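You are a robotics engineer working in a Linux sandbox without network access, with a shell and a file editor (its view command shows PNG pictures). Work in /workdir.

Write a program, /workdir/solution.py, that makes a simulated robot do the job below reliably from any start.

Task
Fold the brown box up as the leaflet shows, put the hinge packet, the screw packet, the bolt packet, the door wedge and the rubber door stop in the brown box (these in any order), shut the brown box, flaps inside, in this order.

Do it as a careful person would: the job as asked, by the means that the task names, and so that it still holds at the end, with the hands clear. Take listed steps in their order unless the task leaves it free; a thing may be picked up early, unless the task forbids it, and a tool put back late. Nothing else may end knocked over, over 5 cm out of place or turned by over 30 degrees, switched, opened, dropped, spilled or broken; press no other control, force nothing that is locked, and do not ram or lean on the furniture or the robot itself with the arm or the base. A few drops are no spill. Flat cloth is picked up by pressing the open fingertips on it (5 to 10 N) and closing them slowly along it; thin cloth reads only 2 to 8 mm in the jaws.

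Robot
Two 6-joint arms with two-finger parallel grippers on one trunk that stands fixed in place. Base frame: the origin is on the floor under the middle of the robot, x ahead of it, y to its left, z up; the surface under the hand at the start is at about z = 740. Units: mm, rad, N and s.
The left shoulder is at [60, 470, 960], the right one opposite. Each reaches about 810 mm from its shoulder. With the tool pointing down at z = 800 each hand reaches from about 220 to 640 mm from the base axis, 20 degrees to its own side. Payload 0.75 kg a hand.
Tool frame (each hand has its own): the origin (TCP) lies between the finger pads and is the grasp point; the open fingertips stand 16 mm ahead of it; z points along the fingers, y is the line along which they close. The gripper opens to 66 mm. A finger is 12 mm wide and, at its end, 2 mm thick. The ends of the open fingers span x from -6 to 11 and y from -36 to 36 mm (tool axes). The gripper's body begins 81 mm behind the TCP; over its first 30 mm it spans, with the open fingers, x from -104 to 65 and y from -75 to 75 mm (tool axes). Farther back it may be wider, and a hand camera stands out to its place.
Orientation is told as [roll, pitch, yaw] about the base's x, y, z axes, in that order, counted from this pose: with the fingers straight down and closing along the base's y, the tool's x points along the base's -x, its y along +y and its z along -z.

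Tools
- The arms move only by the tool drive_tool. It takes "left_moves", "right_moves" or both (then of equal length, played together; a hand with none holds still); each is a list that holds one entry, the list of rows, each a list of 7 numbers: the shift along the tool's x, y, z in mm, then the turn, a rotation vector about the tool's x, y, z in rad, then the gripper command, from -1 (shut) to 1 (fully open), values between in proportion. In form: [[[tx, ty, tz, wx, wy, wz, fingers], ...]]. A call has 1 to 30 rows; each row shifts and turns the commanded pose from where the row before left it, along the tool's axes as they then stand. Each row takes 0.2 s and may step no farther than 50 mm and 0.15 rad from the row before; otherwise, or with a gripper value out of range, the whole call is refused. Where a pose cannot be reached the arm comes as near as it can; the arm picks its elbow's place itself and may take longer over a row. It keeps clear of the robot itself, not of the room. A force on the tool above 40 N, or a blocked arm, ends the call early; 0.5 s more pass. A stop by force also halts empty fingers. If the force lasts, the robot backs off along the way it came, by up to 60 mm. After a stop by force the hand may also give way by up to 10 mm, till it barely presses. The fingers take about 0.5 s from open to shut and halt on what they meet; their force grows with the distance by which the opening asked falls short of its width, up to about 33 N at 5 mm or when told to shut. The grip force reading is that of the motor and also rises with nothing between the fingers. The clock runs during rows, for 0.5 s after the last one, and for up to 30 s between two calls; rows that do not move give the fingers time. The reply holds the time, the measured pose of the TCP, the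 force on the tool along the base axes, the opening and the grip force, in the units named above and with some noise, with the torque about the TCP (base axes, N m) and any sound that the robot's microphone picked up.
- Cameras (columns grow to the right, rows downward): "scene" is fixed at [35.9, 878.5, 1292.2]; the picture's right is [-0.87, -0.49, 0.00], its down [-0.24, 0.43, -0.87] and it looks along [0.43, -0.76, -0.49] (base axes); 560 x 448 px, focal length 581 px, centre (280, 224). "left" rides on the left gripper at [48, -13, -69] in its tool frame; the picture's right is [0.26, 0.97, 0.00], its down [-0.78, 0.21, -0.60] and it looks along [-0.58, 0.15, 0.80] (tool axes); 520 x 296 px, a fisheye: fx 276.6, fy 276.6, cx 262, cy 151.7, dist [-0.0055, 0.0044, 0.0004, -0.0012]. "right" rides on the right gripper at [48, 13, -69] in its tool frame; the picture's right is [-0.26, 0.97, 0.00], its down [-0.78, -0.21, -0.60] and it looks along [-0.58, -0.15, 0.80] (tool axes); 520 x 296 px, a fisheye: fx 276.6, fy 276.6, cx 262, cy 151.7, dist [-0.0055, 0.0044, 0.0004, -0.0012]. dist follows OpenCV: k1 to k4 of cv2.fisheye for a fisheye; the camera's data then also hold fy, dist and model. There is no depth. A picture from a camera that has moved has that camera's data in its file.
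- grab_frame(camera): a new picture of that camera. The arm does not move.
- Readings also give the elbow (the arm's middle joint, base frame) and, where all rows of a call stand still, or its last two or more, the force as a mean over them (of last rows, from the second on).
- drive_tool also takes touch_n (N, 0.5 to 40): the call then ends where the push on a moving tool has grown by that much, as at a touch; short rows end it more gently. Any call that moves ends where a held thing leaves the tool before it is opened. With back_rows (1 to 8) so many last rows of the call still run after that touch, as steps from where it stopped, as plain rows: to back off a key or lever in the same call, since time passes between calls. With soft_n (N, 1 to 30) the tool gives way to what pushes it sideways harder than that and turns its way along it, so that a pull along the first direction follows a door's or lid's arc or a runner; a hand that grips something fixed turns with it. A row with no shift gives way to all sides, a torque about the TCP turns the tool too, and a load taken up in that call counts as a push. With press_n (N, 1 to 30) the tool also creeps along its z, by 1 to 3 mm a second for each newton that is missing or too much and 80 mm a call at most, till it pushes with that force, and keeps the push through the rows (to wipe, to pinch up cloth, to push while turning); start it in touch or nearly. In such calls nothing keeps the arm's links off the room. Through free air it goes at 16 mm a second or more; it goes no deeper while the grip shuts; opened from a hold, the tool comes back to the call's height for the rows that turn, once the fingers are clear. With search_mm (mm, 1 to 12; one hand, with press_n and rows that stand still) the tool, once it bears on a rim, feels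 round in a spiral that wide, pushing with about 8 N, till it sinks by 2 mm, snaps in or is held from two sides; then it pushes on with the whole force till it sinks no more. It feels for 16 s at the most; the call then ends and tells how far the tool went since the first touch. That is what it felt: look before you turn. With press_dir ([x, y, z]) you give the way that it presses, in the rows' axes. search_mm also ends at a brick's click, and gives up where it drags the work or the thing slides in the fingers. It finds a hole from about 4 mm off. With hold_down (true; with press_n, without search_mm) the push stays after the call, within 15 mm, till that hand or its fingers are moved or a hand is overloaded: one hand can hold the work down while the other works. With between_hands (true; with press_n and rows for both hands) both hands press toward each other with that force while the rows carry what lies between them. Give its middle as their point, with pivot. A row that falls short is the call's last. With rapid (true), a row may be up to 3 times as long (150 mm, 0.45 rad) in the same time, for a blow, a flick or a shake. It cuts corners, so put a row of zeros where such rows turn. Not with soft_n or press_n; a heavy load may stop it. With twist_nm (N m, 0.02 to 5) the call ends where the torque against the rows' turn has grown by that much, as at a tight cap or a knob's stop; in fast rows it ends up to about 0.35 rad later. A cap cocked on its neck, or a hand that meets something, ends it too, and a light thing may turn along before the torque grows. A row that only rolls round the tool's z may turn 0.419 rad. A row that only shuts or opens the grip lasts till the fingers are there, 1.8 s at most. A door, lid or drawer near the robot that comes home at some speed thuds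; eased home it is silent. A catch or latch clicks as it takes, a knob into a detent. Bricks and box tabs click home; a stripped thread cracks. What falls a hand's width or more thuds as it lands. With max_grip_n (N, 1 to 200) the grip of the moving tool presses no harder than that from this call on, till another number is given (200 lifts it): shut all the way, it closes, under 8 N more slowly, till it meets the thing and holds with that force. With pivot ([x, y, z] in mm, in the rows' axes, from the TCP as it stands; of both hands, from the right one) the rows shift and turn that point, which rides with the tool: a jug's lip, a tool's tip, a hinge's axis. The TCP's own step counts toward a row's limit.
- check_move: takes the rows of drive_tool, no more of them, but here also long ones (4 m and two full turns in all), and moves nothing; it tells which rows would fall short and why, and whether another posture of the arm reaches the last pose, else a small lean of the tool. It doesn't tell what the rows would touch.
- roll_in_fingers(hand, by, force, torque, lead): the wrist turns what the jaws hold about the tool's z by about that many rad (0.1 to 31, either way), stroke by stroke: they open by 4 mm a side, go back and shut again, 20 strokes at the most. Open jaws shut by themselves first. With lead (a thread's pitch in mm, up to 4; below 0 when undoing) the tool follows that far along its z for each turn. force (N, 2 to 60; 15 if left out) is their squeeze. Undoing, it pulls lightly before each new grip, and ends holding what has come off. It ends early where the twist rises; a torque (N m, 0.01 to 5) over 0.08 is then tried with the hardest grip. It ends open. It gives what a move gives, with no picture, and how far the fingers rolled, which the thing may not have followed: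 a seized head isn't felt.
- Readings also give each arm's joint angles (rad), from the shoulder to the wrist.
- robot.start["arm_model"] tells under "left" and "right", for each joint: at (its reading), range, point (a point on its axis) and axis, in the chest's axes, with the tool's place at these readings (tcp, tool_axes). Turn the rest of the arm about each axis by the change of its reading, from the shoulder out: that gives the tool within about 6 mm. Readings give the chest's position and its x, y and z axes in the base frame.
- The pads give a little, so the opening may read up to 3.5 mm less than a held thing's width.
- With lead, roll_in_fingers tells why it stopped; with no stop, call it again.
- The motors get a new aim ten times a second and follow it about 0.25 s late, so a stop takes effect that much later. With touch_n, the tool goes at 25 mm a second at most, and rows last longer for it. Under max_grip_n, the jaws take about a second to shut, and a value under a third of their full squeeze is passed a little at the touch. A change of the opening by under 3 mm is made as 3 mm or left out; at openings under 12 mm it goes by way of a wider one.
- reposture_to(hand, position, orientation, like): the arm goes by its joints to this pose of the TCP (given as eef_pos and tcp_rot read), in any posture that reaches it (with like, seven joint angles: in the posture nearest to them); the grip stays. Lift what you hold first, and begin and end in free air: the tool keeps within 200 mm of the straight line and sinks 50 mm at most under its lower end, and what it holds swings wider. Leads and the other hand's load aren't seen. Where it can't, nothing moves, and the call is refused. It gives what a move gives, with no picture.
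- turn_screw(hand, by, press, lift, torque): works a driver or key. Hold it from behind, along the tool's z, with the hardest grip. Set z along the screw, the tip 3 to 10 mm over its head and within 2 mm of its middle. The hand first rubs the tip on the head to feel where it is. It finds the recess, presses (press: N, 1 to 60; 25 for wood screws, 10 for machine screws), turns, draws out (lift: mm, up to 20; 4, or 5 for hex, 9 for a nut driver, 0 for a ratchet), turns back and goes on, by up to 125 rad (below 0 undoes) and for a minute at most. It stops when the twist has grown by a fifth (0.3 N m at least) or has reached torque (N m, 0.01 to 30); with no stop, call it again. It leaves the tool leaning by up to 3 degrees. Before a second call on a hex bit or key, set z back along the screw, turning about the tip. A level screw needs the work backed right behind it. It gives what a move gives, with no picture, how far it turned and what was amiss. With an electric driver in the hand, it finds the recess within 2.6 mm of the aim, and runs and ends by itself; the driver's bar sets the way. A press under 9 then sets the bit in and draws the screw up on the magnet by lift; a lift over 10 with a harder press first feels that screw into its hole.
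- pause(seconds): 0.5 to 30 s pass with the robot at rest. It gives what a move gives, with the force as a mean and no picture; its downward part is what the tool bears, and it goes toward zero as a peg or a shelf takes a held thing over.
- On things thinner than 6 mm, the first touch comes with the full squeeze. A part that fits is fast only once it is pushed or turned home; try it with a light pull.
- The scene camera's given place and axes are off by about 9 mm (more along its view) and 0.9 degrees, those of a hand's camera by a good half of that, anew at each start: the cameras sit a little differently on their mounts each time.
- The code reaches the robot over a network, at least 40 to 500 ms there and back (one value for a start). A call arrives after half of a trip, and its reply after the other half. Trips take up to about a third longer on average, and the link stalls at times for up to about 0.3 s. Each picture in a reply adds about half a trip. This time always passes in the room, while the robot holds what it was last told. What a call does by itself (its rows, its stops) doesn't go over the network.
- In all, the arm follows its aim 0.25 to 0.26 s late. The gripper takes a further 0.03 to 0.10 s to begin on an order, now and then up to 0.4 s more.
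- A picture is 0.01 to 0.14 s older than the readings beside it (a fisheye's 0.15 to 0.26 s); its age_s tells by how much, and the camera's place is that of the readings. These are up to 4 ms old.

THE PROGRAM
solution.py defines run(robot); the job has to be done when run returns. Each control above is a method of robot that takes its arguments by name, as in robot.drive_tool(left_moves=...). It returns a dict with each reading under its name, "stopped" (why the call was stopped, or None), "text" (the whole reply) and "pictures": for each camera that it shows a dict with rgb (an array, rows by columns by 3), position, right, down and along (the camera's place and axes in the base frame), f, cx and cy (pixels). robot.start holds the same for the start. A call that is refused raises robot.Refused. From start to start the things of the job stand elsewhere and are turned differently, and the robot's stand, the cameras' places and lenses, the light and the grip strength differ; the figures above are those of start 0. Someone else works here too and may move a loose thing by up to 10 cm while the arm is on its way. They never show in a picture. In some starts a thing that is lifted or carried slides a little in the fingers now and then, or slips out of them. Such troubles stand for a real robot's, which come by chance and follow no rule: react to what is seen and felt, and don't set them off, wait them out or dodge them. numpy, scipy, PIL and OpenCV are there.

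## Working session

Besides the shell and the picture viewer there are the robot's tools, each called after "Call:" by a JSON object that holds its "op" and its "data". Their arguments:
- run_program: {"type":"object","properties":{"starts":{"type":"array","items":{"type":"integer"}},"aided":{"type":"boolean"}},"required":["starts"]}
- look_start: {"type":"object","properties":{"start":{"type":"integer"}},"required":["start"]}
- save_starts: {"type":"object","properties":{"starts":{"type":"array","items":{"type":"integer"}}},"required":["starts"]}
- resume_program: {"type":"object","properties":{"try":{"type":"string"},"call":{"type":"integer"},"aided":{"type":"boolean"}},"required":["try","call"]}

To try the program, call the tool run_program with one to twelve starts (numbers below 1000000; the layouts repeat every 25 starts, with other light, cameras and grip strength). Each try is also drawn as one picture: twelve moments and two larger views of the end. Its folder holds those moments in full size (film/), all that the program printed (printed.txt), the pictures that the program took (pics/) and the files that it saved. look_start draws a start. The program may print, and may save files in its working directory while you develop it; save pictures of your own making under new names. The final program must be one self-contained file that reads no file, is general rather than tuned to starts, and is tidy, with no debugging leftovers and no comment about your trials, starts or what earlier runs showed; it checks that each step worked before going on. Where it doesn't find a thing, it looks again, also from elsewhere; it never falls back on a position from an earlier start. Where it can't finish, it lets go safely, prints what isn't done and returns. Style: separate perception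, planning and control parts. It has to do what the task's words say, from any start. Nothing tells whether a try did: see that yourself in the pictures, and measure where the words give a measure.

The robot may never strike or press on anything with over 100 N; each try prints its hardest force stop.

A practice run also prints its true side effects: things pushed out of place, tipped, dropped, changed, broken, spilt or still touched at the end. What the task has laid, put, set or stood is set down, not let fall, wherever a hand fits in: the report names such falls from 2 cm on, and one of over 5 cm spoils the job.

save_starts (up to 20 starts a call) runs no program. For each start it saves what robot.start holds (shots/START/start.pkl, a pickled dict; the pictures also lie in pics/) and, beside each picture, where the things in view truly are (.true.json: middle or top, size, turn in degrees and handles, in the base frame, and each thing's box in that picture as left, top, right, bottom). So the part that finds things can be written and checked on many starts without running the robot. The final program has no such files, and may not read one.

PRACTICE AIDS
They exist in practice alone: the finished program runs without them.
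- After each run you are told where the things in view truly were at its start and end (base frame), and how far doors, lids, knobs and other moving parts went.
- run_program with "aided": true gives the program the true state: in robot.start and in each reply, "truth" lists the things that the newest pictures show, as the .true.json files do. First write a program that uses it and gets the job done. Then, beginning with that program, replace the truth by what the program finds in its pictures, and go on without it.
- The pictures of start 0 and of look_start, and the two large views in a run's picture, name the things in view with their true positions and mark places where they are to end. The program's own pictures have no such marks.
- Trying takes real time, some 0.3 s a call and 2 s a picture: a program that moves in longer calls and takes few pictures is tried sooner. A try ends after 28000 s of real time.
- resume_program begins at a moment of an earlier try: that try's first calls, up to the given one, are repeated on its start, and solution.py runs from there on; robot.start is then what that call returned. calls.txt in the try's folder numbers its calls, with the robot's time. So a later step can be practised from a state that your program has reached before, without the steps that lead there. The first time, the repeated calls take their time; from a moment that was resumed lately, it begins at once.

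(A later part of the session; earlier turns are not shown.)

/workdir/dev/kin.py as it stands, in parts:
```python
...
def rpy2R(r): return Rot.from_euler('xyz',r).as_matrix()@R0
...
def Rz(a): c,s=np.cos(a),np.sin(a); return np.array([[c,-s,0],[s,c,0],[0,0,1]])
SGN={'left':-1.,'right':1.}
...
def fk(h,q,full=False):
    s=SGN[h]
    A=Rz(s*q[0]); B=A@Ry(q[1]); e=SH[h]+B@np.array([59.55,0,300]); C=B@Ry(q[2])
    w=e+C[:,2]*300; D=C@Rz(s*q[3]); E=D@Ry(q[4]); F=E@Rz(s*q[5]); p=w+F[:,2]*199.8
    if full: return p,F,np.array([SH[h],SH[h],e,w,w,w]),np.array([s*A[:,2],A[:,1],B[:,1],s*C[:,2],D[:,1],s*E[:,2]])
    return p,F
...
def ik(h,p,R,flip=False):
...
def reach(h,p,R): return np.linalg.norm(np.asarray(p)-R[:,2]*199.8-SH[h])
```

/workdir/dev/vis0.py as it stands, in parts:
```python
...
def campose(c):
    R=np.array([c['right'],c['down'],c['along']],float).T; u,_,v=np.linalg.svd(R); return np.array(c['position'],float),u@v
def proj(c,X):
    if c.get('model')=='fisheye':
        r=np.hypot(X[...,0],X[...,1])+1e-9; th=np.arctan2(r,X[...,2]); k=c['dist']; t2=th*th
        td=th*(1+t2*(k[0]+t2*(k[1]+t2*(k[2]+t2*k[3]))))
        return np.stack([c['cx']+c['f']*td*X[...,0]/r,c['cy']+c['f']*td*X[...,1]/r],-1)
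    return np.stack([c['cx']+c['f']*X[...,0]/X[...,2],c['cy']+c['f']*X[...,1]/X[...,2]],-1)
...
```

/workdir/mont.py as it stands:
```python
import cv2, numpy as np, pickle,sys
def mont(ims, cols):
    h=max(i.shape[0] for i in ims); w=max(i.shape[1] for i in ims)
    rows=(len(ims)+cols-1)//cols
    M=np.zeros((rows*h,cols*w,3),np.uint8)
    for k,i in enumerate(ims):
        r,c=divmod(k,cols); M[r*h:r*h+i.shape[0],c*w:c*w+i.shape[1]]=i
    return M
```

```bash
cd /workdir; R=$(ls -d runs/* | tail -1); cat $R/printed.txt | grep -v '^$' | grep -v right_; ls $R/pics; python3 -c "
from mont import *
import glob
ims=[cv2.resize(cv2.imread(f)[::-1,::-1],None,fx=2,fy=2,interpolation=cv2.INTER_CUBIC) for f in sorted(glob.glob('$R/pics/*right.png'))[1:]]
cv2.imwrite('v/a.png',((mont(ims,2)/255.)**.6*255).astype(np.uint8))
"
```

```text
0 [ 6.4 -6.3 -5.4 -9.9  4.3 12.3] [ -6.4   6.3   5.4   9.9  -4.3 -12.3] [0.1, -0.6, 2.4] [0.12, 0.09, 0.03] 5.4
0 [ 6.4 -6.2 -4.7 -9.8  3.5 12.2] [ -6.4   6.2   4.7   9.8  -3.5 -12.2] [0.2, -1.4, 2.4] [0.02, 0.09, 0.0] 6.3
5 [ 6.2 -1.1  4.3  2.8 -3.1  6.7] [-1.2  6.1  0.7  2.2  8.1 -1.7] [0.2, 0.3, 1.8] [-0.06, -0.08, 0.02] 7.3
10 [5.9 4.9 4.2 9.  5.2 4.5] [4.1 5.1 5.8 1.  4.8 5.5] [1.0, 0.0, 1.8] [0.02, -0.03, -0.06] 8.2
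15 [10.9  9.2  8.4 12.7 10.8 10.4] [4.1 5.8 6.6 2.3 4.2 4.6] [0.6, 0.2, 1.3] [-0.01, -0.1, -0.08] 9.1
20 [15.9 14.7 15.4 14.9 17.1 19.7] [4.1 5.3 4.6 5.1 2.9 0.3] [0.2, 1.3, 3.0] [-0.03, -0.07, -0.1] 10.1
25 [20.3 19.8 20.8 20.6 29.5 27.5] [ 4.7  5.2  4.2  4.4 -4.5 -2.5] [-1.5, 2.8, 1.4] [-0.05, -0.08, -0.08] 10.9
30 [26.2 23.6 21.  25.9 30.5 30.3] [ 3.8  6.4  9.   4.1 -0.5 -0.3] [0.6, -0.1, 1.5] [-0.03, -0.1, -0.05] 11.8
40 [35.1 33.8 29.9 43.5 39.1 33. ] [ 4.9  6.2 10.1 -3.5  0.9  7. ] [1.1, 0.2, 2.8] [-0.04, -0.1, -0.06] 12.7
60 [53.5 47.7 49.  57.9 66.  47.6] [ 6.5 12.3 11.   2.1 -6.  12.4] [0.5, -0.2, 1.6] [-0.04, -0.11, -0.07] 13.6
55 [53.5 48.3 50.3 52.4 64.2 51.3] [ 1.5  6.7  4.7  2.6 -9.2  3.7] [-0.7, 0.9, 1.1] [0.05, 0.01, -0.05] 14.5
50 [53.6 48.4 50.5 45.8 60.8 54.1] [ -3.6   1.6  -0.5   4.2 -10.8  -4.1] [-2.0, 1.1, -0.5] [0.01, 0.08, 0.04] 15.4
45 [47.8 48.  48.8 47.2 52.5 42.8] [-2.8 -3.  -3.8 -2.2 -7.5  2.2] [-1.8, 1.2, -1.7] [-0.03, -0.05, 0.04] 16.4
40 [47.7 47.6 44.2 33.  47.6 46.3] [-7.7 -7.6 -4.2  7.  -7.6 -6.3] [-0.8, 0.8, -0.8] [0.07, 0.11, -0.04] 17.2
35 [39.8 47.3 38.1 33.  40.2 43.2] [ -4.8 -12.3  -3.1   2.   -5.2  -8.2] [-0.9, -1.0, -3.8] [0.01, -0.01, 0.07] 18.1
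30 [36.1 41.4 33.7 29.8 36.9 33.6] [ -6.1 -11.4  -3.7   0.2  -6.9  -3.6] [-0.9, -1.3, -2.7] [0.09, 0.09, 0.06] 19.1
25 [35.2 34.7 29.1 17.6 27.  37.6] [-10.2  -9.7  -4.1   7.4  -2.  -12.6] [1.7, -2.8, -3.3] [0.08, 0.06, -0.01] 20.1
20 [28.5 32.3 26.8 13.7 27.  30.9] [ -8.5 -12.3  -6.8   6.3  -7.  -10.9] [0.5, -0.8, -4.9] [0.01, 0.07, 0.03] 20.9
10 [18.1 22.4 12.8  1.9 24.7 28.9] [ -8.1 -12.4  -2.8   8.1 -14.7 -18.9] [-0.5, -0.1, -3.3] [0.02, 0.09, 0.08] 21.9
0 [ 8.  12.2  3.5 -2.  10.2  4.3] [ -8.  -12.2  -3.5   2.  -10.2  -4.3] [0.0, -0.4, -4.3] [0.07, 0.07, 0.01] 22.9
-20 [-12.   -5.8 -13.9 -21.8  -8.6  -8.8] [ -8.  -14.2  -6.1   1.8 -11.4 -11.2] [0.4, -1.4, -3.8] [0.0, 0.14, 0.07] 23.8
-20 [-11.9  -6.  -15.  -21.9  -9.4 -10.4] [ -8.1 -14.   -5.    1.9 -10.6  -9.6] [-0.3, 0.0, -4.2] [-0.01, 0.09, 0.1] 24.6
20 [17.4 11.2 11.7 15.1 19.2 22. ] [ 2.6  8.8  8.3  4.9  0.8 -2. ] [2.2, 0.2, 2.3] [-0.05, -0.11, -0.08] 25.7
20 [16.9 11.6 12.4 18.2 20.3 20.6] [ 3.1  8.4  7.6  1.8 -0.3 -0.6] [0.9, 1.2, 2.1] [-0.07, -0.08, -0.07] 26.6
-20 [-21.9  -3.6  -8.6  -6.5 -17.8 -35.5] [  1.9 -16.4 -11.4 -13.5  -2.2  15.5] [-0.2, -0.8, -3.4] [0.05, 0.13, 0.06] 27.8
0 [-7.4 -3.4 -6.4  0.1 -2.2 -7.6] [ 7.4  3.4  6.4 -0.1  2.2  7.6] [0.4, -1.2, 1.3] [-0.06, -0.12, -0.03] 28.6
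STOP stopped in row 10 (left hand): the force on the tool changed by as much as was asked; the commanded pose now lies on the row's line, as far along as the tool got
t: 34.1
left_eef_pos: [481.4, 336.5, 755.1]
left_tcp_rot: [-0.003, -0.016, -0.798]
left_contact_force: [2.2, -1.5, 0.6]
left_moment: [0.05, 0.02, 0.04]
left_width: 0.0
left_finger_force: 22.0
left_joint angles: [0.302, 0.637, 0.0, 1.714, 0.014, 0.78, -0.506]
left_elbow: [275.9, 403.0, 1166.0]
left joints allow a turn about the tool's z of: [2.443, -3.491]
chest position: [-0.0, -0.1, 960.0]
chest axes: [[1.0, 0.0, 0.0], [0.0, 1.0, 0.0], [0.0, 0.0, 1.0]]
stopped in row 10 (left hand): the force on the tool changed by as much as was asked; the commanded pose now lies on the row's line, as far along as the tool got
[479.2, 337.4, 755.2] [0.3, -0.3, -1.3]
[479.1, 337.4, 755.2] [0.3, -0.6, -0.2]
[479.0, 337.4, 755.2] [0.2, 0.0, -1.2]
[479.0, 337.4, 755.2] [-0.007, -0.004, -0.801] [-2.8, 0.7, 1.1] [-0.04, -0.06, 0.02]
[479.1, 337.4, 755.1] [-0.005, -0.005, -0.801] [-3.6, 1.7, 3.4] [0.01, 0.11, -0.03]
[479.2, 337.4, 755.0] [-0.005, -0.005, -0.801] [-5.6, 2.5, 7.0] [0.03, 0.14, 0.03]
[479.2, 337.5, 754.9] [-0.005, -0.005, -0.801] [-7.3, 3.2, 10.8] [0.04, 0.18, -0.03]
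[479.3, 337.5, 754.8] [-0.005, -0.005, -0.801] [-9.2, 3.0, 16.8] [0.08, 0.29, 0.0]
[479.4, 337.5, 754.7] [-0.005, -0.005, -0.801] [-11.8, 4.0, 20.9] [0.05, 0.29, -0.01]
[479.6, 337.6, 754.5] [-0.005, -0.005, -0.801] [-8.8, 3.9, 24.2] [0.15, 0.46, -0.05]
[479.6, 337.7, 754.5] [-0.005, -0.005, -0.801] [-11.2, 3.0, 25.7] [0.15, 0.49, -0.04]
[479.6, 337.6, 754.5] [-0.005, -0.005, -0.801] [-5.6, 1.8, 20.1] [0.14, 0.25, -0.07]
[479.5, 337.6, 754.7] [-0.005, -0.005, -0.801] [-5.8, 1.0, 15.1] [0.06, 0.02, -0.01]
[479.3, 337.6, 754.8] [-0.005, -0.003, -0.801] [-2.5, 0.2, 7.9] [-0.01, -0.06, -0.07]
[479.2, 337.5, 755.0] [-0.005, -0.003, -0.801] [1.0, -0.4, 1.0] [-0.02, -0.07, -0.07]
[477.2, 338.2, 755.2] [-0.013, 0.005, -0.801] [0.5, -1.1, -3.0] [-0.04, -0.05, -0.02]
[476.3, 338.3, 755.9] [-0.014, 0.01, -0.801] [4.0, -2.3, -3.6] [-0.04, -0.1, 0.03]
[476.3, 338.3, 759.2] [-0.014, 0.01, -0.801] [2.0, -1.9, -2.9] [-0.08, -0.08, 0.01]
[475.7, 338.3, 763.6] [-0.016, 0.012, -0.801] [3.1, -1.1, -3.7] [-0.05, -0.09, -0.01]
000_left.json
000_left.png
000_right.json
000_right.png
000_scene.json
000_scene.png
066_right.json
066_right.png
069_right.json
069_right.png
072_right.json
072_right.png
075_right.json
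075_right.png
```

View /workdir/v/a.png

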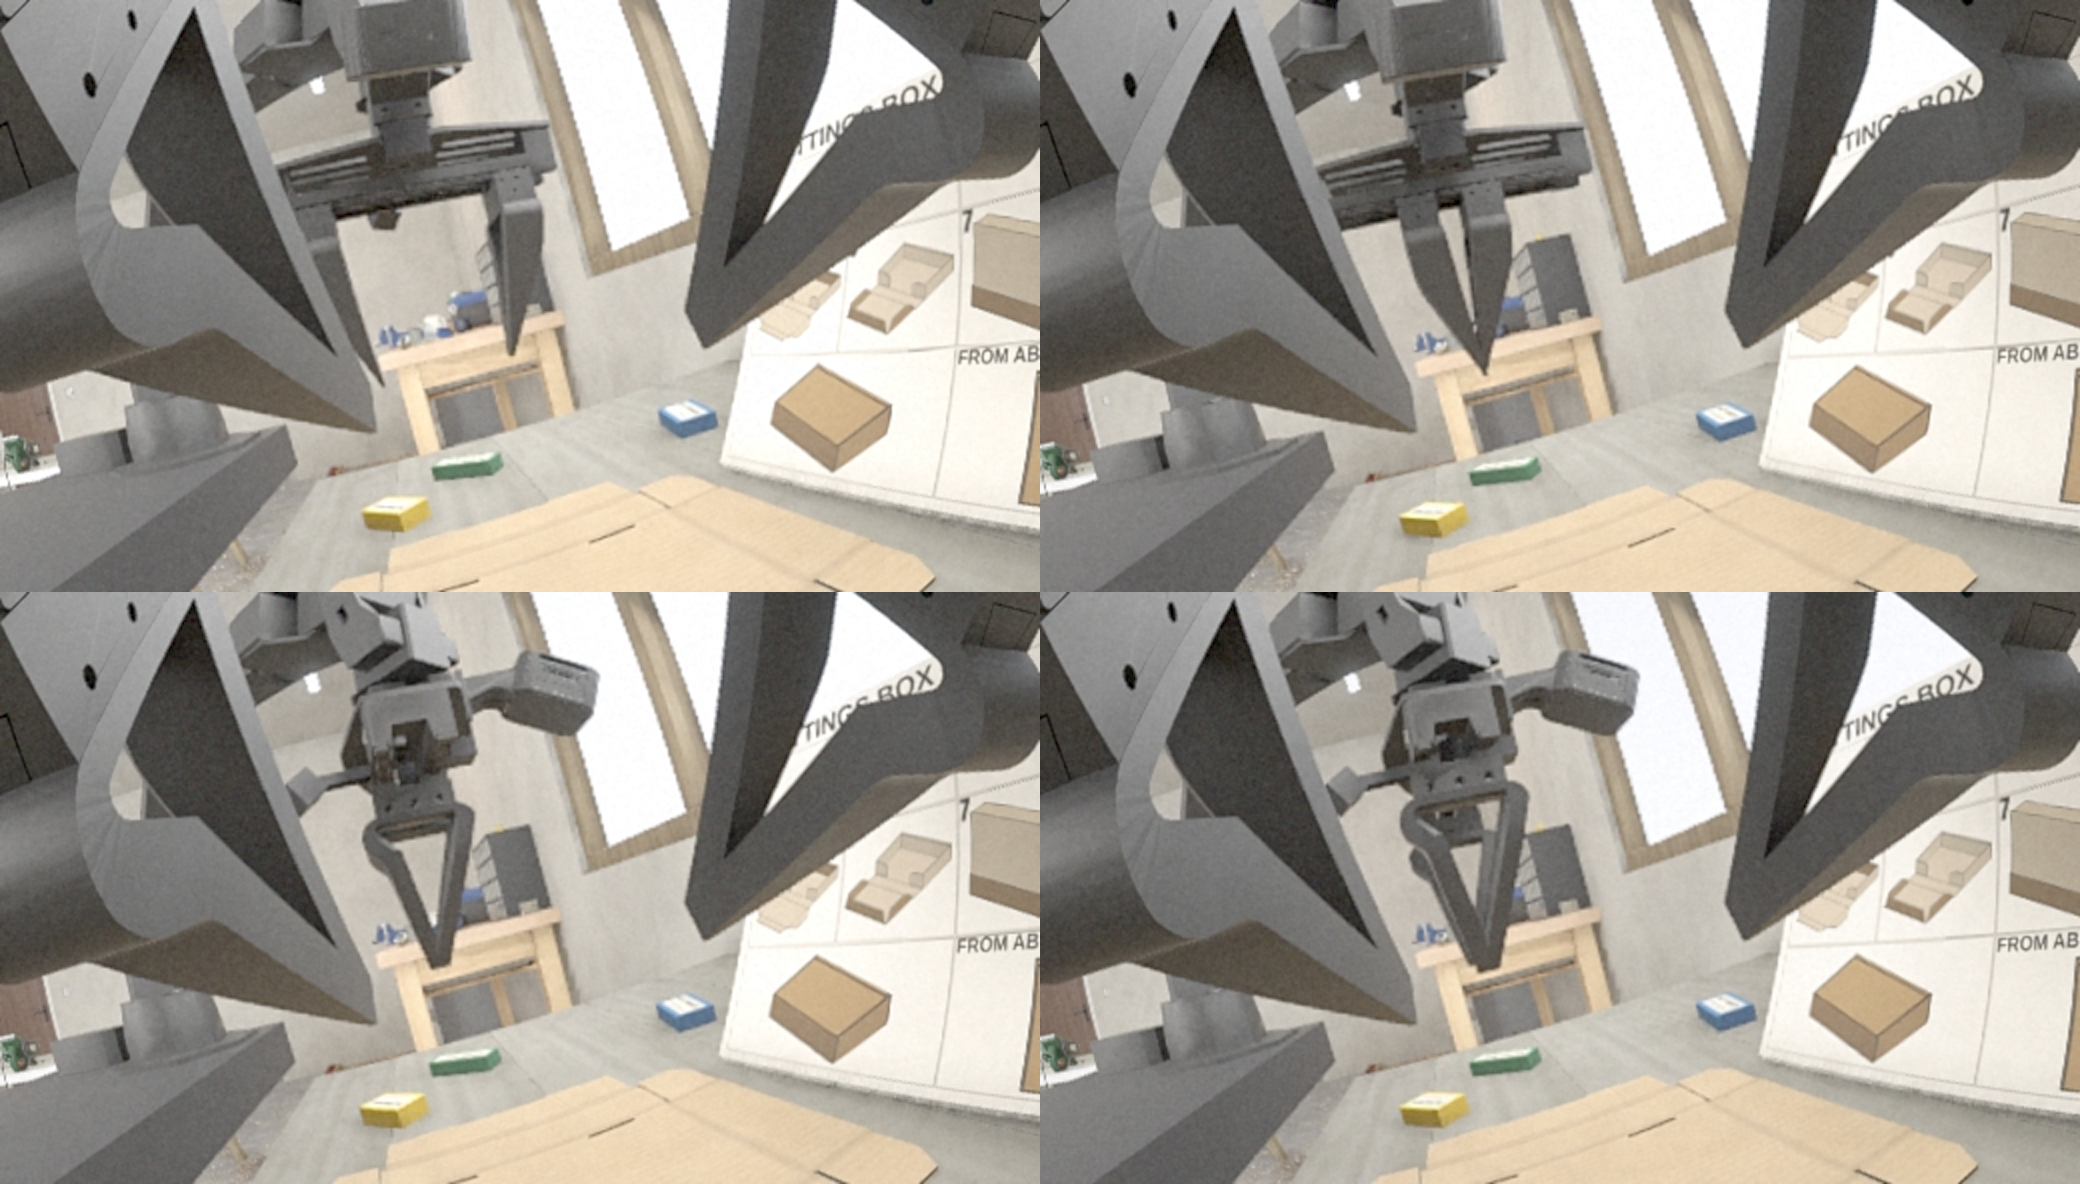

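```bash
cd /workdir; python3 -c "
from mont import *
ims=[]
for s in [0,12,5,1,2,3]:
  d=pickle.load(open(f'shots/{s}/start.pkl','rb'))
  for h in ['left','right']:
    im=((d['pictures'][h]['rgb'][:,:,::-1]/255.)**.6*255).astype(np.uint8).copy(); cv2.putText(im,f'{s} {h}',(5,25),0,.7,(0,0,255),2); ims.append(im)
cv2.imwrite('v/a.png',mont(ims[0::2][:3]+ims[1::2][:3]+ims[0::2][3:]+ims[1::2][3:],3))
"
```

```text
(no output)
```

View /workdir/v/a.png

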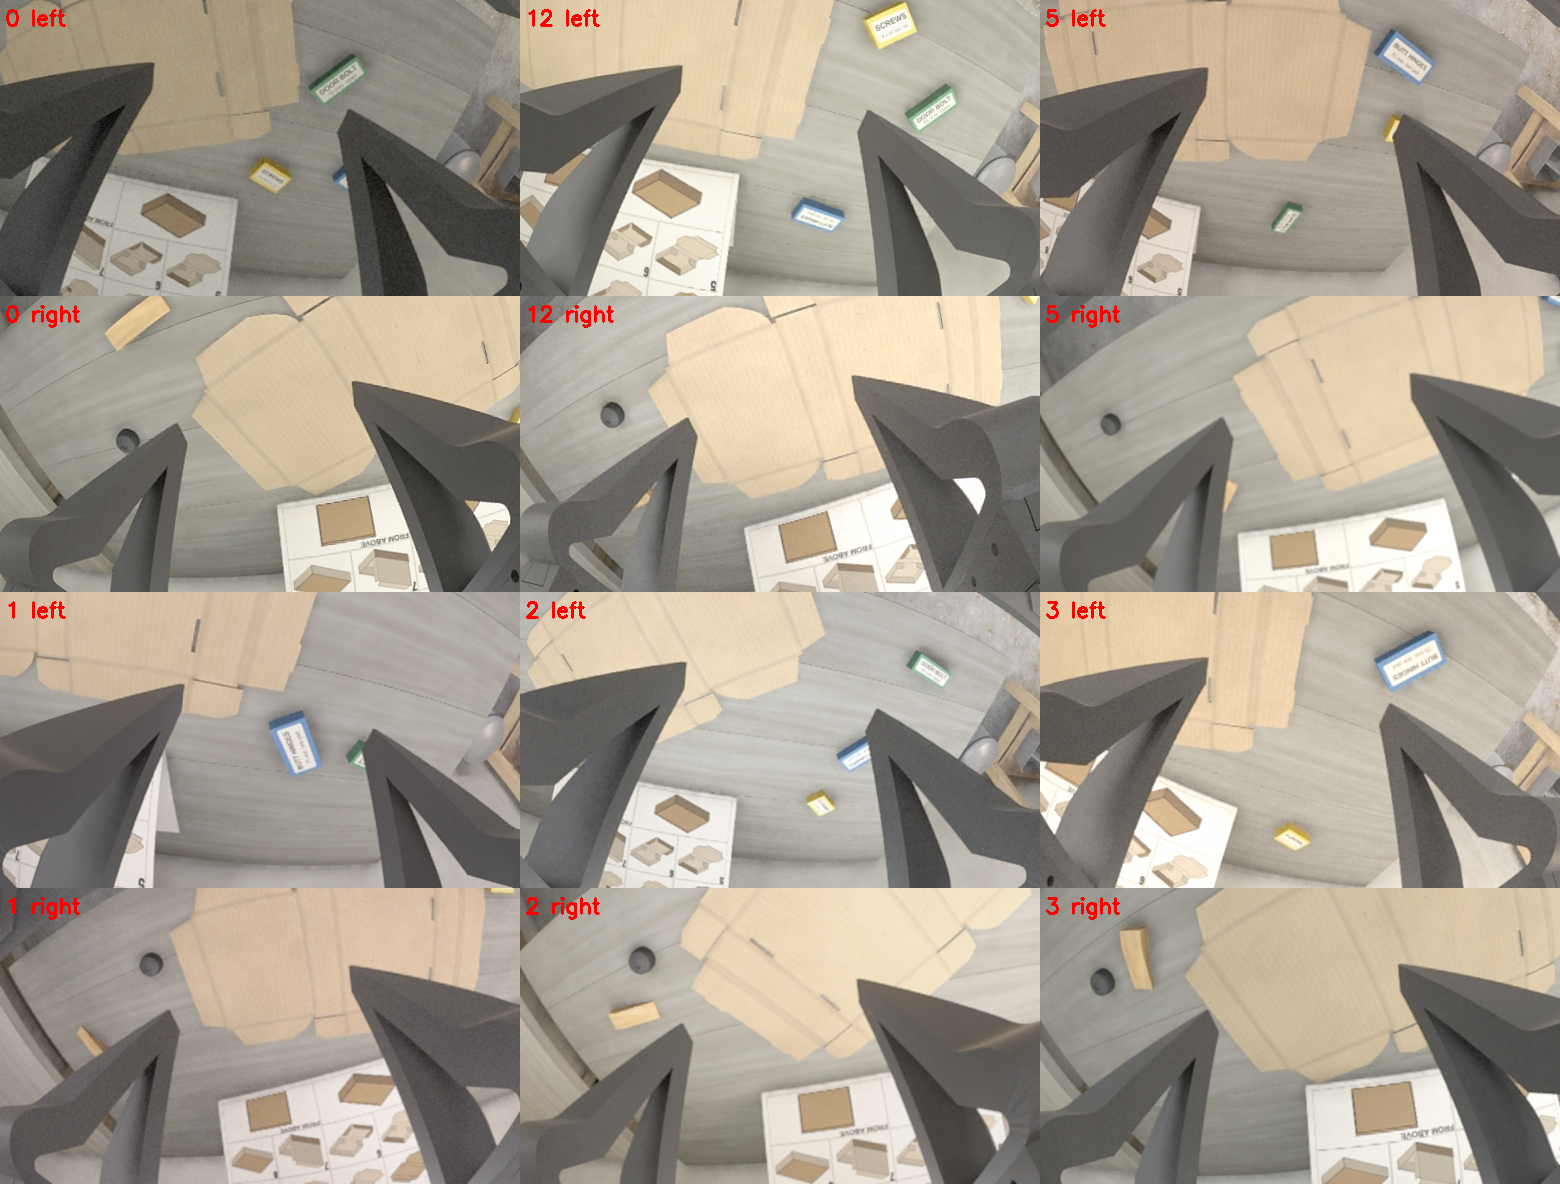

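```bash
cd /workdir/dev; cat > a5.py <<'E'
from vis0 import *
sys.path.insert(0,'/workdir'); from mont import mont
np.set_printoptions(precision=1,suppress=True)
S={s:pickle.load(open(f'/workdir/shots/{s}/start.pkl','rb')) for s in range(25)}
def ray(s,u,v):
    c=S[s]['pictures']['scene']; p,R=campose(c); return p,R@[(u-c['cx'])/c['f'],(v-c['cy'])/c['f'],1]
for z in [780,800,820,840]:
    print(z,[ (lambda p,d:(p+d*(z-p[2])/d[2])[:2])(*ray(*a)) for a in [(0,328,448),(0,504,138),(2,147,440),(2,138,95),(18,503,140),(18,530,440),(12,187,100),(12,105,440),(14,352,388),(15,323,362)]])
ims=[]
for s in range(25):
    c=S[s]['pictures']['scene']; p,R=campose(c)
    Y,X=np.meshgrid(np.arange(700,-600,-3.2),np.arange(950,100,-3.2)); P=np.stack([X,Y,0*X+740],-1)
    uv=proj(c,(P-p)@R).astype(np.float32); im=cv2.remap(c['rgb'],uv[...,0],uv[...,1],cv2.INTER_LINEAR)[:,:,::-1].copy()
    for x in (200,300,600,700): cv2.line(im,(0,int((950-x)/3.2)),(500,int((950-x)/3.2)),(0,0,255))
    cv2.line(im,(int(700/3.2),0),(int(700/3.2),500),(0,0,255)); cv2.putText(im,str(s),(5,25),0,.7,(0,255,255),2)
    ims.append(im)
cv2.imwrite('/workdir/v/a.png',mont(ims,5))
E
python3 a5.py
```

```text
780 [array([198.7, 488.2]), array([ 218.5, -539.1]), array([ 172.4, -518.6]), array([171.2, 812.4]), array([ 149.4, -546.9]), array([162.9, 391.8]), array([142.1, 757.1]), array([ 142.7, -468.6]), array([208.1, 523.9]), array([207.4, 557.9])]
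800 [array([192.4, 503.5]), array([ 211.4, -483.7]), array([ 174.2, -537. ]), array([173. , 736.7]), array([ 154.9, -473.3]), array([167.7, 415.3]), array([148.5, 685.2]), array([ 149.1, -485.7]), array([201.9, 546.1]), array([197.7, 580.1])]
820 [array([186. , 518.7]), array([ 204.2, -428.4]), array([ 175.9, -555.4]), array([174.8, 661.1]), array([ 160.5, -399.7]), array([172.6, 438.9]), array([155. , 613.4]), array([ 155.5, -502.8]), array([195.7, 568.4]), array([188.1, 602.3])]
840 [array([179.6, 533.9]), array([ 197.1, -373. ]), array([ 177.7, -573.8]), array([176.7, 585.5]), array([ 166., -326.]), array([177.4, 462.4]), array([161.4, 541.6]), array([ 161.9, -519.9]), array([189.5, 590.7]), array([178.5, 624.6])]
```

View /workdir/v/a.png

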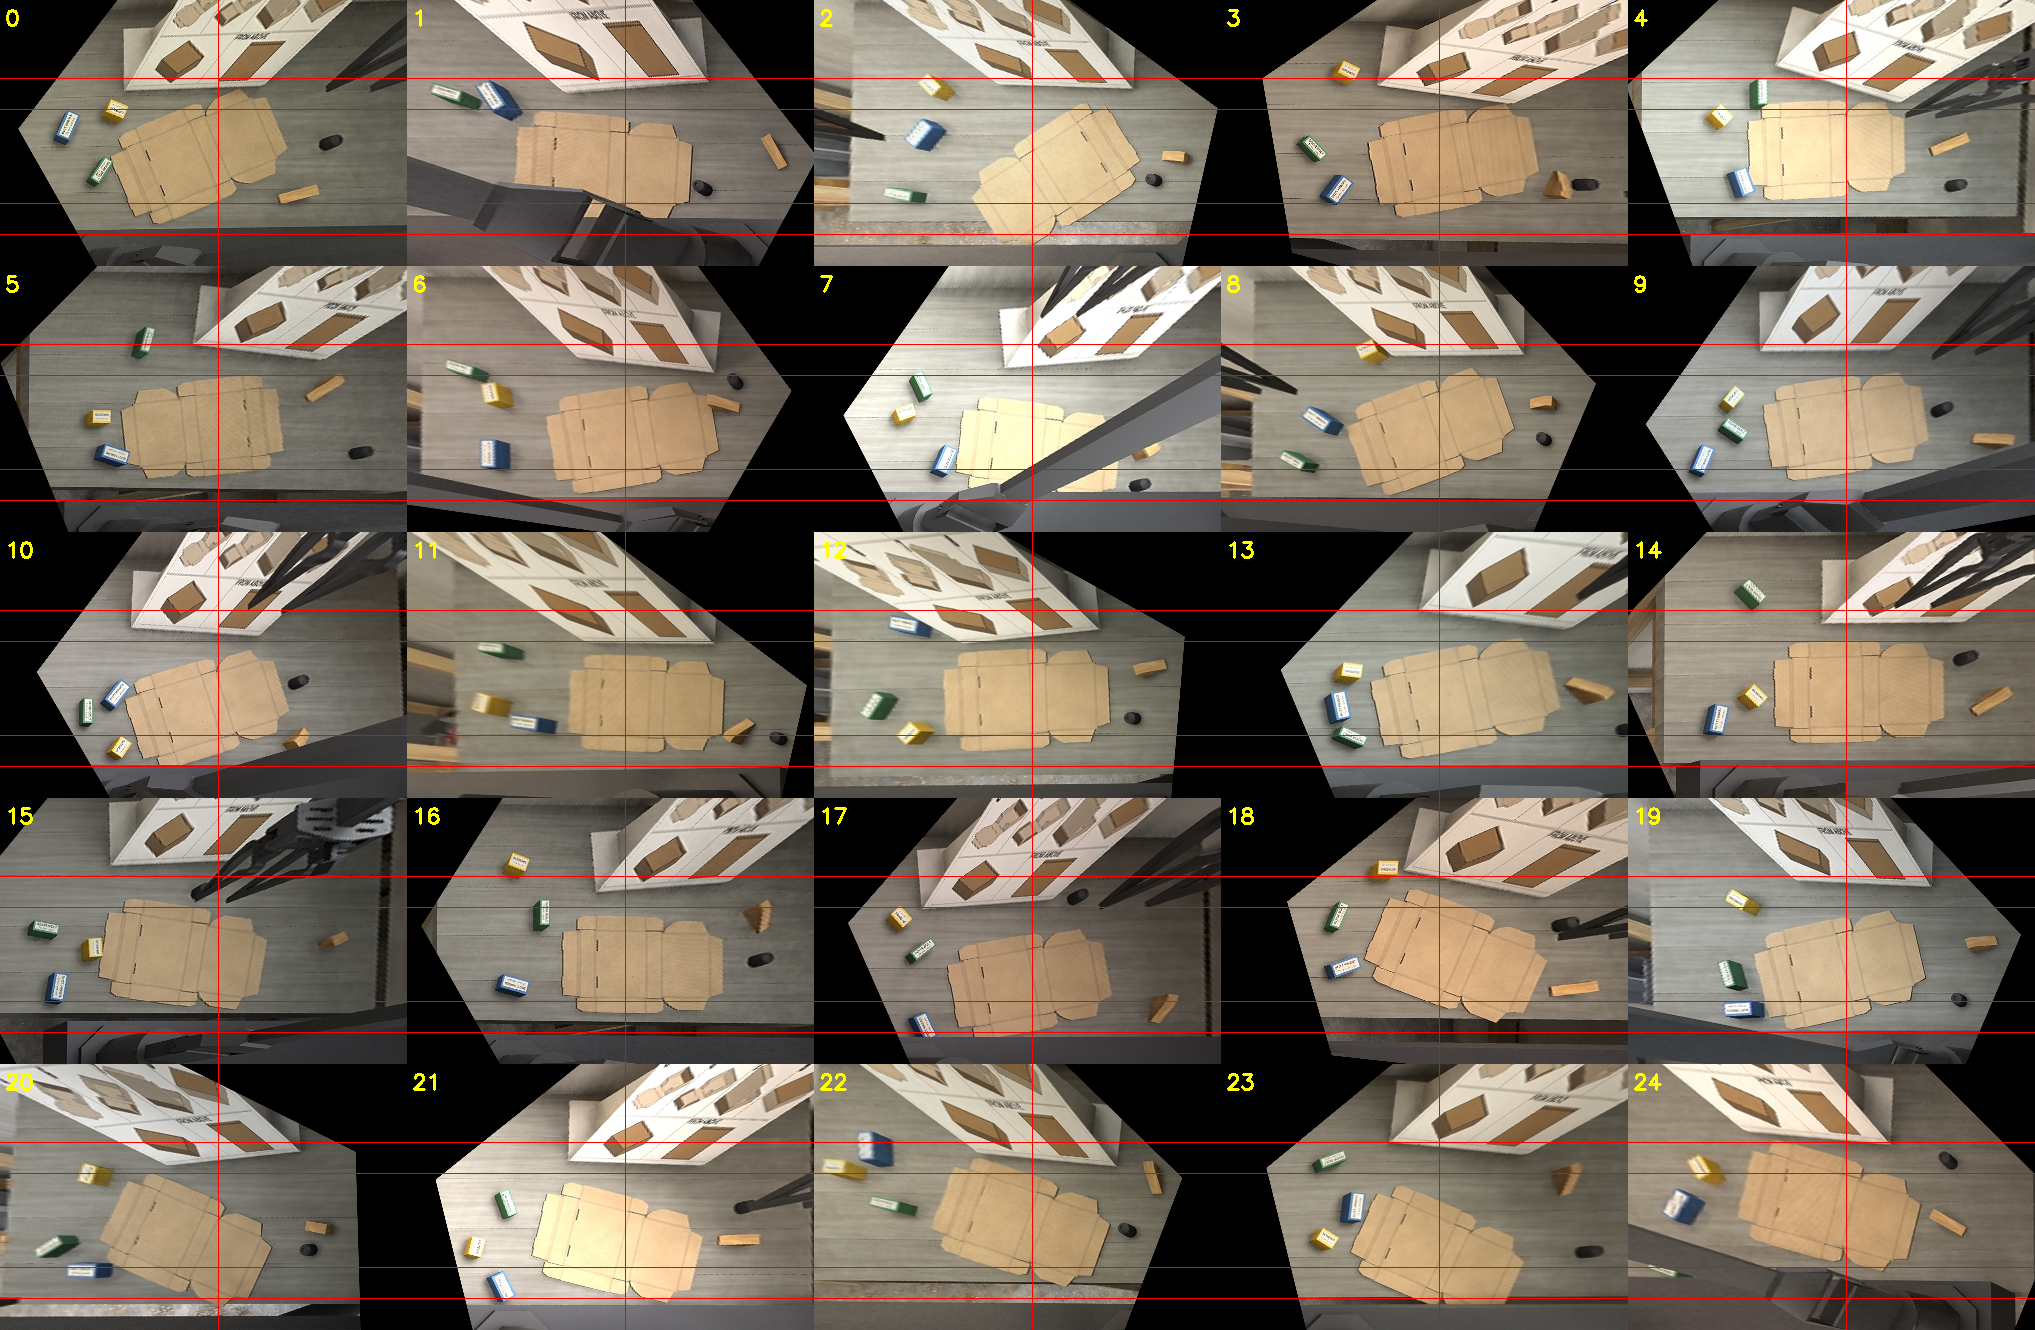

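```bash
cd /workdir; cat > dev/base2.py <<'E'
import cv2, pickle, time, os, json
np.set_printoptions(precision=1,suppress=True,linewidth=200)
def pose(o,h): return np.array(o[h+'_eef_pos'],float), rpy2R(o[h+'_tcp_rot'])
def unit(v): v=np.array(v,float); return v/np.linalg.norm(v)
def frame(z,y):
    z=unit(z); y=np.array(y,float); y=unit(y-z*(y@z)); return np.array([np.cross(y,z),y,z]).T
def grav(h,q):
    p,R,P,A=fk(h,q,True); e=P[2]; w=P[3]
    m=[(1.0,(P[1]+e)/2+ (e-P[1])*.2,1),(0.8,(e+w)/2,2),(0.9,w+R[:,2]*80,5)]
    t=np.zeros(6)
    for mm,c,k in m:
        for j in range(k+1): t[j]+=np.dot(np.cross((c-P[j])/1000,[0,0,-9.81*mm]),A[j])
    return t
CAL={'left':(np.radians([-1,.76,-1.33,1.87,1.21,-.15]),np.radians([0,-.06,.31,-.04,.03,0])),'right':(np.radians([-.69,-.94,-.26,3.,.07,1.92]),np.radians([0,.02,.21,1.46,.84,0]))}
TIP=np.array([0,0,16.])
class Dev:
    def __init__(s,robot):
        s.r=robot; s.o=robot.start; s.cmd={h:pose(s.o,h) for h in SGN}; s.g={h:1.0 if s.o[h+'_width']>30 else -1. for h in SGN}
        s.goal={h:s.tip(h) for h in SGN}; s.T={}
    def dq(s,h,q): return CAL[h][0]+CAL[h][1]*grav(h,q)
    def tip(s,h):
        q=ik(h,*pose(s.o,h)); p,R=fk(h,q+s.dq(h,q)); return p+R@TIP,R
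    def toread(s,h,p,R):
        q=ik(h,p-R@TIP,R)
        assert q is not None,(h,p,reach(h,p-R@TIP,R))
        return fk(h,q-s.dq(h,q))
    def path(s,h,W,g=None,step=35,rstep=0.14,**kw):
        if g is not None: s.g[h]=g
        rows=[]; pc,Rc=s.cmd[h]; p0,Ra=s.goal[h]
        for p1,Rb in W:
            p1=np.array(p1,float); rv=Rot.from_matrix(Ra.T@Rb).as_rotvec(); n=max(1,int(np.ceil(max(np.linalg.norm(p1-p0)/step,np.linalg.norm(rv)/rstep*1.05))))
            for k in range(1,n+1):
                p,R=s.toread(h,p0+(p1-p0)*k/n,Ra@Rot.from_rotvec(rv*k/n).as_matrix())
                rows.append([*map(float,Rc.T@(p-pc)),*map(float,Rot.from_matrix(Rc.T@R).as_rotvec()),s.g[h]]); pc,Rc=p,R
            p0,Ra=p1,Rb
        for i in range(0,len(rows),30):
            s.o=s.r.drive_tool(**{h+'_moves':[rows[i:i+30]]},**kw)
            if s.o['stopped']: break
        s.cmd[h]=(pc,Rc); s.goal[h]=(p0,Ra)
        if s.o['stopped']:
            print('STOP',s.o['stopped'][:150]); s.cmd[h]=pose(s.o,h); s.goal[h]=s.tip(h)
        snd=[l for l in s.o['text'].split('\n') if 'sound' in l or 'click' in l or 'hear' in l]
        print(h[0],'t',s.o['t'],'goal',s.B.T@(p0-s.c),'at',s.B.T@(s.tip(h)[0]-s.c),'F',s.B.T@s.o[h+'_contact_force'],'w',s.o[h+'_width'],*snd)
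    def go(s,h,p,R=None,**kw): s.path(h,[(p,s.goal[h][1] if R is None else R)],**kw)
    def bgo(s,h,p,R=None,**kw): s.go(h,s.c+s.B@p,None if R is None else s.B@R,**kw)
    def bpath(s,h,W,**kw): s.path(h,[(s.c+s.B@p,s.B@R) for p,R in W],**kw)
    def btip(s,h): return s.B.T@(s.tip(h)[0]-s.c)
    def snap(s,*cs):
        for c in cs:
            r=s.r.grab_frame(camera=c); s.T.update({t['name']:t for t in r['truth']})
            print('  ',c,'t',s.o['t'],{t['name'][10:]:t['now'] for t in r['truth'] if abs(t.get('now',0))>0.5},[(t['centre'],t['yaw'],t['tilt']) for t in r['truth'] if t['name']=='brown box'])
E
cat > dev/e4.py <<'E'
def run(robot):
    d=Dev(robot); d.c=np.array([431.3,67.2,740]); d.B=Rz(np.radians(-177.77))
    # right hand holds the base
    Rr=frame(d.B.T@[.3,.45,-1],d.B.T@[-1,.6,0])
    d.bgo('right',[0,65,60],Rr,g=-1); d.bgo('right',[0,65,15]); d.bgo('right',[0,65,-6],step=4)
    h='left'
    Rl=frame([-.35,0.1,-1],[1,0,0]); Rl=Rl if abs(ik(h,d.c+d.B@[160,-30,20],d.B@Rl)[5])<1.7 else Rl@Rz(np.pi)
    d.bgo(h,[165,-40,120],Rl,g=-1); d.bgo(h,[165,-40,15]); d.bgo(h,[165,-40,-5],step=4); d.snap('left')
    d.bgo(h,[150,-40,-4],step=3); d.snap('left')
    for a in (15,35,60):
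        a=np.radians(a); d.bgo(h,[106.5+43*np.cos(a),-40,43*np.sin(a)],step=4); d.snap('left')
    d.snap('scene')
    d.bgo(h,[106.5,-40,40],step=5); d.snap('left'); d.bgo(h,[150,-40,50],step=8); d.snap('left','scene')
    d.bgo(h,[85,-40,35],step=5); d.snap('left'); d.bgo(h,[150,-40,50],step=8); d.snap('left')
    robot.pause(seconds=20); d.snap('left')
    d.bgo(h,[100,-40,35],step=5);d.bgo(h,[70,-40,25],step=5); d.snap('left'); d.bgo(h,[100,-40,60],step=8); d.bgo(h,[150,-40,70],step=8); d.snap('left')
    robot.pause(seconds=20); d.snap('left','scene')
    print('\n'*2000)
E
cat dev/kin.py dev/base2.py dev/e4.py > solution.py
cat > show.py <<'E'
import sys,glob,os
from mont import *
# show.py [run] [first:last] [cols] [scale]
runs=sorted(glob.glob('/workdir/runs/*')); R=runs[-1] if len(sys.argv)<2 or sys.argv[1]=='-' else [r for r in runs if sys.argv[1] in r][-1]
fs=sorted(glob.glob(R+'/pics/*.png'),key=lambda f:(int(os.path.basename(f).split('_')[0]),f))
if len(sys.argv)>2: fs=eval('fs['+sys.argv[2]+']') if ':' in sys.argv[2] else [f for f in fs if any(k in os.path.basename(f) for k in sys.argv[2].split(','))]
cols=int(sys.argv[3]) if len(sys.argv)>3 else 4; sc=float(sys.argv[4]) if len(sys.argv)>4 else 1
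ims=[]
for f in fs:
    im=cv2.imread(f)
    if 'scene' in f: im=im[120:416,20:540] if not os.environ.get('FULL') else im
    else: im=im[::-1,::-1]
    im=cv2.resize(((im/255.)**.8*255).astype(np.uint8),None,fx=sc,fy=sc,interpolation=cv2.INTER_CUBIC if sc>1 else cv2.INTER_AREA); cv2.putText(im,os.path.basename(f)[:-4],(5,18),0,.55,(0,255,255),2); ims.append(im)
cv2.imwrite('/workdir/v/a.png',mont(ims,cols)); print(R,len(fs))
E
```

```text
(no output)
```

Call:
{"op": "run_program", "data": {"starts": [12], "aided": true}}

```text
start 12: the program ran to its end; ended at 82 s after 36 calls; force stops 0; side effects: kit box is still touched; picture: runs/006_start12/film.png
truly, at the start (base frame, mm): brown box middle [431.0, 67.0, 741.0], turned -178.0 degrees; hinge packet middle [657.0, 339.0, 749.0], turned -101.0 degrees; brown box inside top [431.0, 65.0, 743.0], turned -178.0 degrees; screw packet middle [329.0, 320.0, 750.0], turned 136.0 degrees; bolt packet middle [414.0, 432.0, 749.0], turned 146.0 degrees; door wedge middle [525.0, -393.0, 750.0], turned -71.0 degrees; rubber door stop middle [370.0, -334.0, 750.0], turned -156.0 degrees; brown box right back ear middle [305.0, -43.0, 741.0], turned to 0.0 degrees (shut 90.0, open 0.0); brown box right lid wing middle [319.0, -147.0, 741.0], turned to 0.0 degrees (shut 90.0, open 0.0); brown box back wall middle [436.0, -38.0, 741.0], turned to -0.0 degrees (shut 90.0, open 0.0); brown box wall top middle [426.0, 200.0, 741.0], turned to -0.0 degrees (shut 90.0, open 0.0); brown box front wall middle [427.0, 173.0, 741.0], turned to -0.0 degrees (shut 90.0, open 0.0); brown box inner wall middle [425.0, 227.0, 741.0], turned to -0.0 degrees (shut 90.0, open 0.0); brown box lid middle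 [439.0, -139.0, 741.0], turned to 0.0 degrees (shut 90.0, open 0.0); brown box right front ear middle [297.0, 169.0, 741.0], turned to -0.0 degrees (shut 90.0, open 0.0); brown box right side middle [301.0, 62.0, 741.0], turned to 0.0 degrees (shut 90.0, open 0.0)
truly, at the end (base frame, mm): brown box middle [437.0, 74.0, 741.0], turned -178.0 degrees; hinge packet middle [657.0, 339.0, 749.0], turned -101.0 degrees; brown box inside top [437.0, 72.0, 743.0], turned -178.0 degrees; screw packet middle [329.0, 320.0, 750.0], turned 136.0 degrees; bolt packet middle [414.0, 432.0, 749.0], turned 146.0 degrees; door wedge middle [525.0, -393.0, 750.0], turned -71.0 degrees; rubber door stop middle [370.0, -334.0, 750.0], turned -156.0 degrees; brown box back wall middle [441.0, -32.0, 741.0], turned to 0.1 degrees (shut 90.0, open 0.0); brown box right side middle [307.0, 69.0, 742.0], turned to 0.1 degrees (shut 90.0, open 0.0); brown box right back ear middle [311.0, -36.0, 742.0], turned to 0.1 degrees (shut 90.0, open 0.0); brown box lid middle [445.0, -132.0, 742.0], turned to -0.0 degrees (shut 90.0, open 0.0); brown box right front ear middle [303.0, 176.0, 742.0], turned to -0.0 degrees (shut 90.0, open 0.0); brown box left back ear middle [572.0, -26.0, 742.0], turned to 0.1 degrees (shut 90.0, open 0.0); brown box left side middle [568.0, 79.0, 742.0], turned to 0.0 degrees (shut 90.0, open 0.0); brown box front wall middle [433.0, 180.0, 742.0], turned to -0.0 degrees (shut 90.0, open 0.0); brown box right lid wing middle [325.0, -140.0, 742.0], turned to 0.0 degrees (shut 90.0, open 0.0)
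truly, parts that move: brown box right back ear turns from 90 (shut) to 0 (open) degrees: 0 at the start, 0 to 0.1 on the way, 0.1 at the end; brown box right lid wing turns from 90 (shut) to 0 (open) degrees: 0 at the start, 0 to 0.1 on the way, 0 at the end; brown box back wall turns from 90 (shut) to 0 (open) degrees: -0 at the start, -0 to 0.1 on the way, 0.1 at the end; brown box wall top turns from 90 (shut) to 0 (open) degrees: -0 at the start, -0 to -0 on the way, -0 at the end; brown box front wall turns from 90 (shut) to 0 (open) degrees: -0 at the start, -0 to -0 on the way, -0 at the end; brown box inner wall turns from 90 (shut) to 0 (open) degrees: -0 at the start, -0 to -0 on the way, -0 at the end; brown box lid turns from 90 (shut) to 0 (open) degrees: 0 at the start, -0.1 to 0 on the way, -0 at the end; brown box right front ear turns from 90 (shut) to 0 (open) degrees: -0 at the start, -0 to -0 on the way, -0 at the end
[100.1 -42.8  76.1] F [ 3.5 -4.4  0.9] w 0.0
l t 56.0 goal [ 70. -40.  25.] at [ 71.8 -42.   66.9] F [ 3.  -4.4  1. ] w 0.0
   left t 56.0 {} [([437.0, 74.0, 741.0], -178.0, 0)]
l t 58.2 goal [100. -40.  60.] at [ 94.4 -43.2  94.6] F [-2.6  5.4 -3. ] w 0.0
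l t 60.3 goal [150. -40.  70.] at [144.6 -44.  104.4] F [-2.6  6.  -2.5] w 0.0
   left t 60.3 {} [([437.0, 74.0, 741.0], -178.0, 0)]
   left t 60.3 {} [([437.0, 74.0, 741.0], -178.0, 0)]
   scene t 60.3 {} [([437.0, 74.0, 741.0], -178.0, 0)]
```

```bash
cd /workdir; R=$(ls -d runs/* | tail -1); grep -v '^$' $R/printed.txt; python3 show.py - 3: 4 0.85
```

```text
r t 2.5 goal [ 0. 65. 60.] at [ 0.5 64.7 67.3] F [0.2 0.8 1.8] w 0.0
r t 3.6 goal [ 0. 65. 15.] at [-0.2 63.  21.5] F [ 0.6 -0.8  2.1] w 0.0
r t 5.5 goal [ 0. 65. -6.] at [-3.7 60.   9.3] F [ 6.6  7.2 11.1] w 0.0
l t 8.6 goal [165. -40. 120.] at [161.3 -40.  124.4] F [-0.2 -0.2  2.5] w 0.0
l t 9.8 goal [165. -40.  15.] at [160.4 -40.6  37.9] F [-0.4  0.2  2.7] w 0.0
l t 10.7 goal [165. -40.  -5.] at [160.4 -40.7  37.8] F [0.  0.7 3.3] w 0.0
   left t 10.7 {} [([436.0, 72.0, 741.0], -178.0, 0)]
l t 12.9 goal [150. -40.  -4.] at [149.2 -42.5  37.1] F [ 1.5 -4.4  1.2] w 0.0
   left t 12.9 {} [([436.0, 72.0, 741.0], -178.0, 0)]
l t 14.6 goal [148.  -40.   11.1] at [148.7 -45.8  42.6] F [ 0.9 -0.5 -4. ] w 0.0
   left t 14.6 {} [([436.0, 72.0, 741.0], -178.0, 0)]
l t 16.4 goal [141.7 -40.   24.7] at [143.3 -46.   55.3] F [ 1.5 -0.1 -4.4] w 0.0
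   left t 16.4 {} [([436.0, 73.0, 741.0], -178.0, 0)]
l t 18.4 goal [128.  -40.   37.2] at [130.3 -46.1  69. ] F [ 0.1  0.6 -3.9] w 0.0
   left t 18.4 {} [([436.0, 73.0, 741.0], -178.0, 0)]
   scene t 18.4 {} [([436.0, 73.0, 741.0], -178.0, 0)]
l t 20.6 goal [106.5 -40.   40. ] at [106.7 -42.7  80.4] F [ 2.7 -5.3  0.1] w 0.0
   left t 20.6 {} [([436.0, 73.0, 741.0], -178.0, 0)]
l t 22.8 goal [150. -40.  50.] at [144.9 -41.8  85.2] F [-1.8  5.4 -2.6] w 0.0
   left t 22.8 {} [([436.0, 73.0, 741.0], -178.0, 0)]
   scene t 22.8 {} [([436.0, 73.0, 741.0], -178.0, 0)]
l t 27.0 goal [ 85. -40.  35.] at [ 86.2 -44.5  76.5] F [ 2.5 -4.3  0.9] w 0.0
   left t 27.0 {} [([436.0, 73.0, 741.0], -178.0, 0)]
l t 29.8 goal [150. -40.  50.] at [146.3 -41.7  83.8] F [-2.4  5.4 -2.8] w 0.0
   left t 29.8 {} [([436.0, 73.0, 741.0], -178.0, 0)]
   left t 29.8 {} [([437.0, 74.0, 741.0], -178.0, 0)]
l t 53.9 goal [100. -40.  35.] at [100.1 -42.8  76.1] F [ 3.5 -4.4  0.9] w 0.0
l t 56.0 goal [ 70. -40.  25.] at [ 71.8 -42.   66.9] F [ 3.  -4.4  1. ] w 0.0
   left t 56.0 {} [([437.0, 74.0, 741.0], -178.0, 0)]
l t 58.2 goal [100. -40.  60.] at [ 94.4 -43.2  94.6] F [-2.6  5.4 -3. ] w 0.0
l t 60.3 goal [150. -40.  70.] at [144.6 -44.  104.4] F [-2.6  6.  -2.5] w 0.0
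   left t 60.3 {} [([437.0, 74.0, 741.0], -178.0, 0)]
   left t 60.3 {} [([437.0, 74.0, 741.0], -178.0, 0)]
   scene t 60.3 {} [([437.0, 74.0, 741.0], -178.0, 0)]
/workdir/runs/006_start12 16
```

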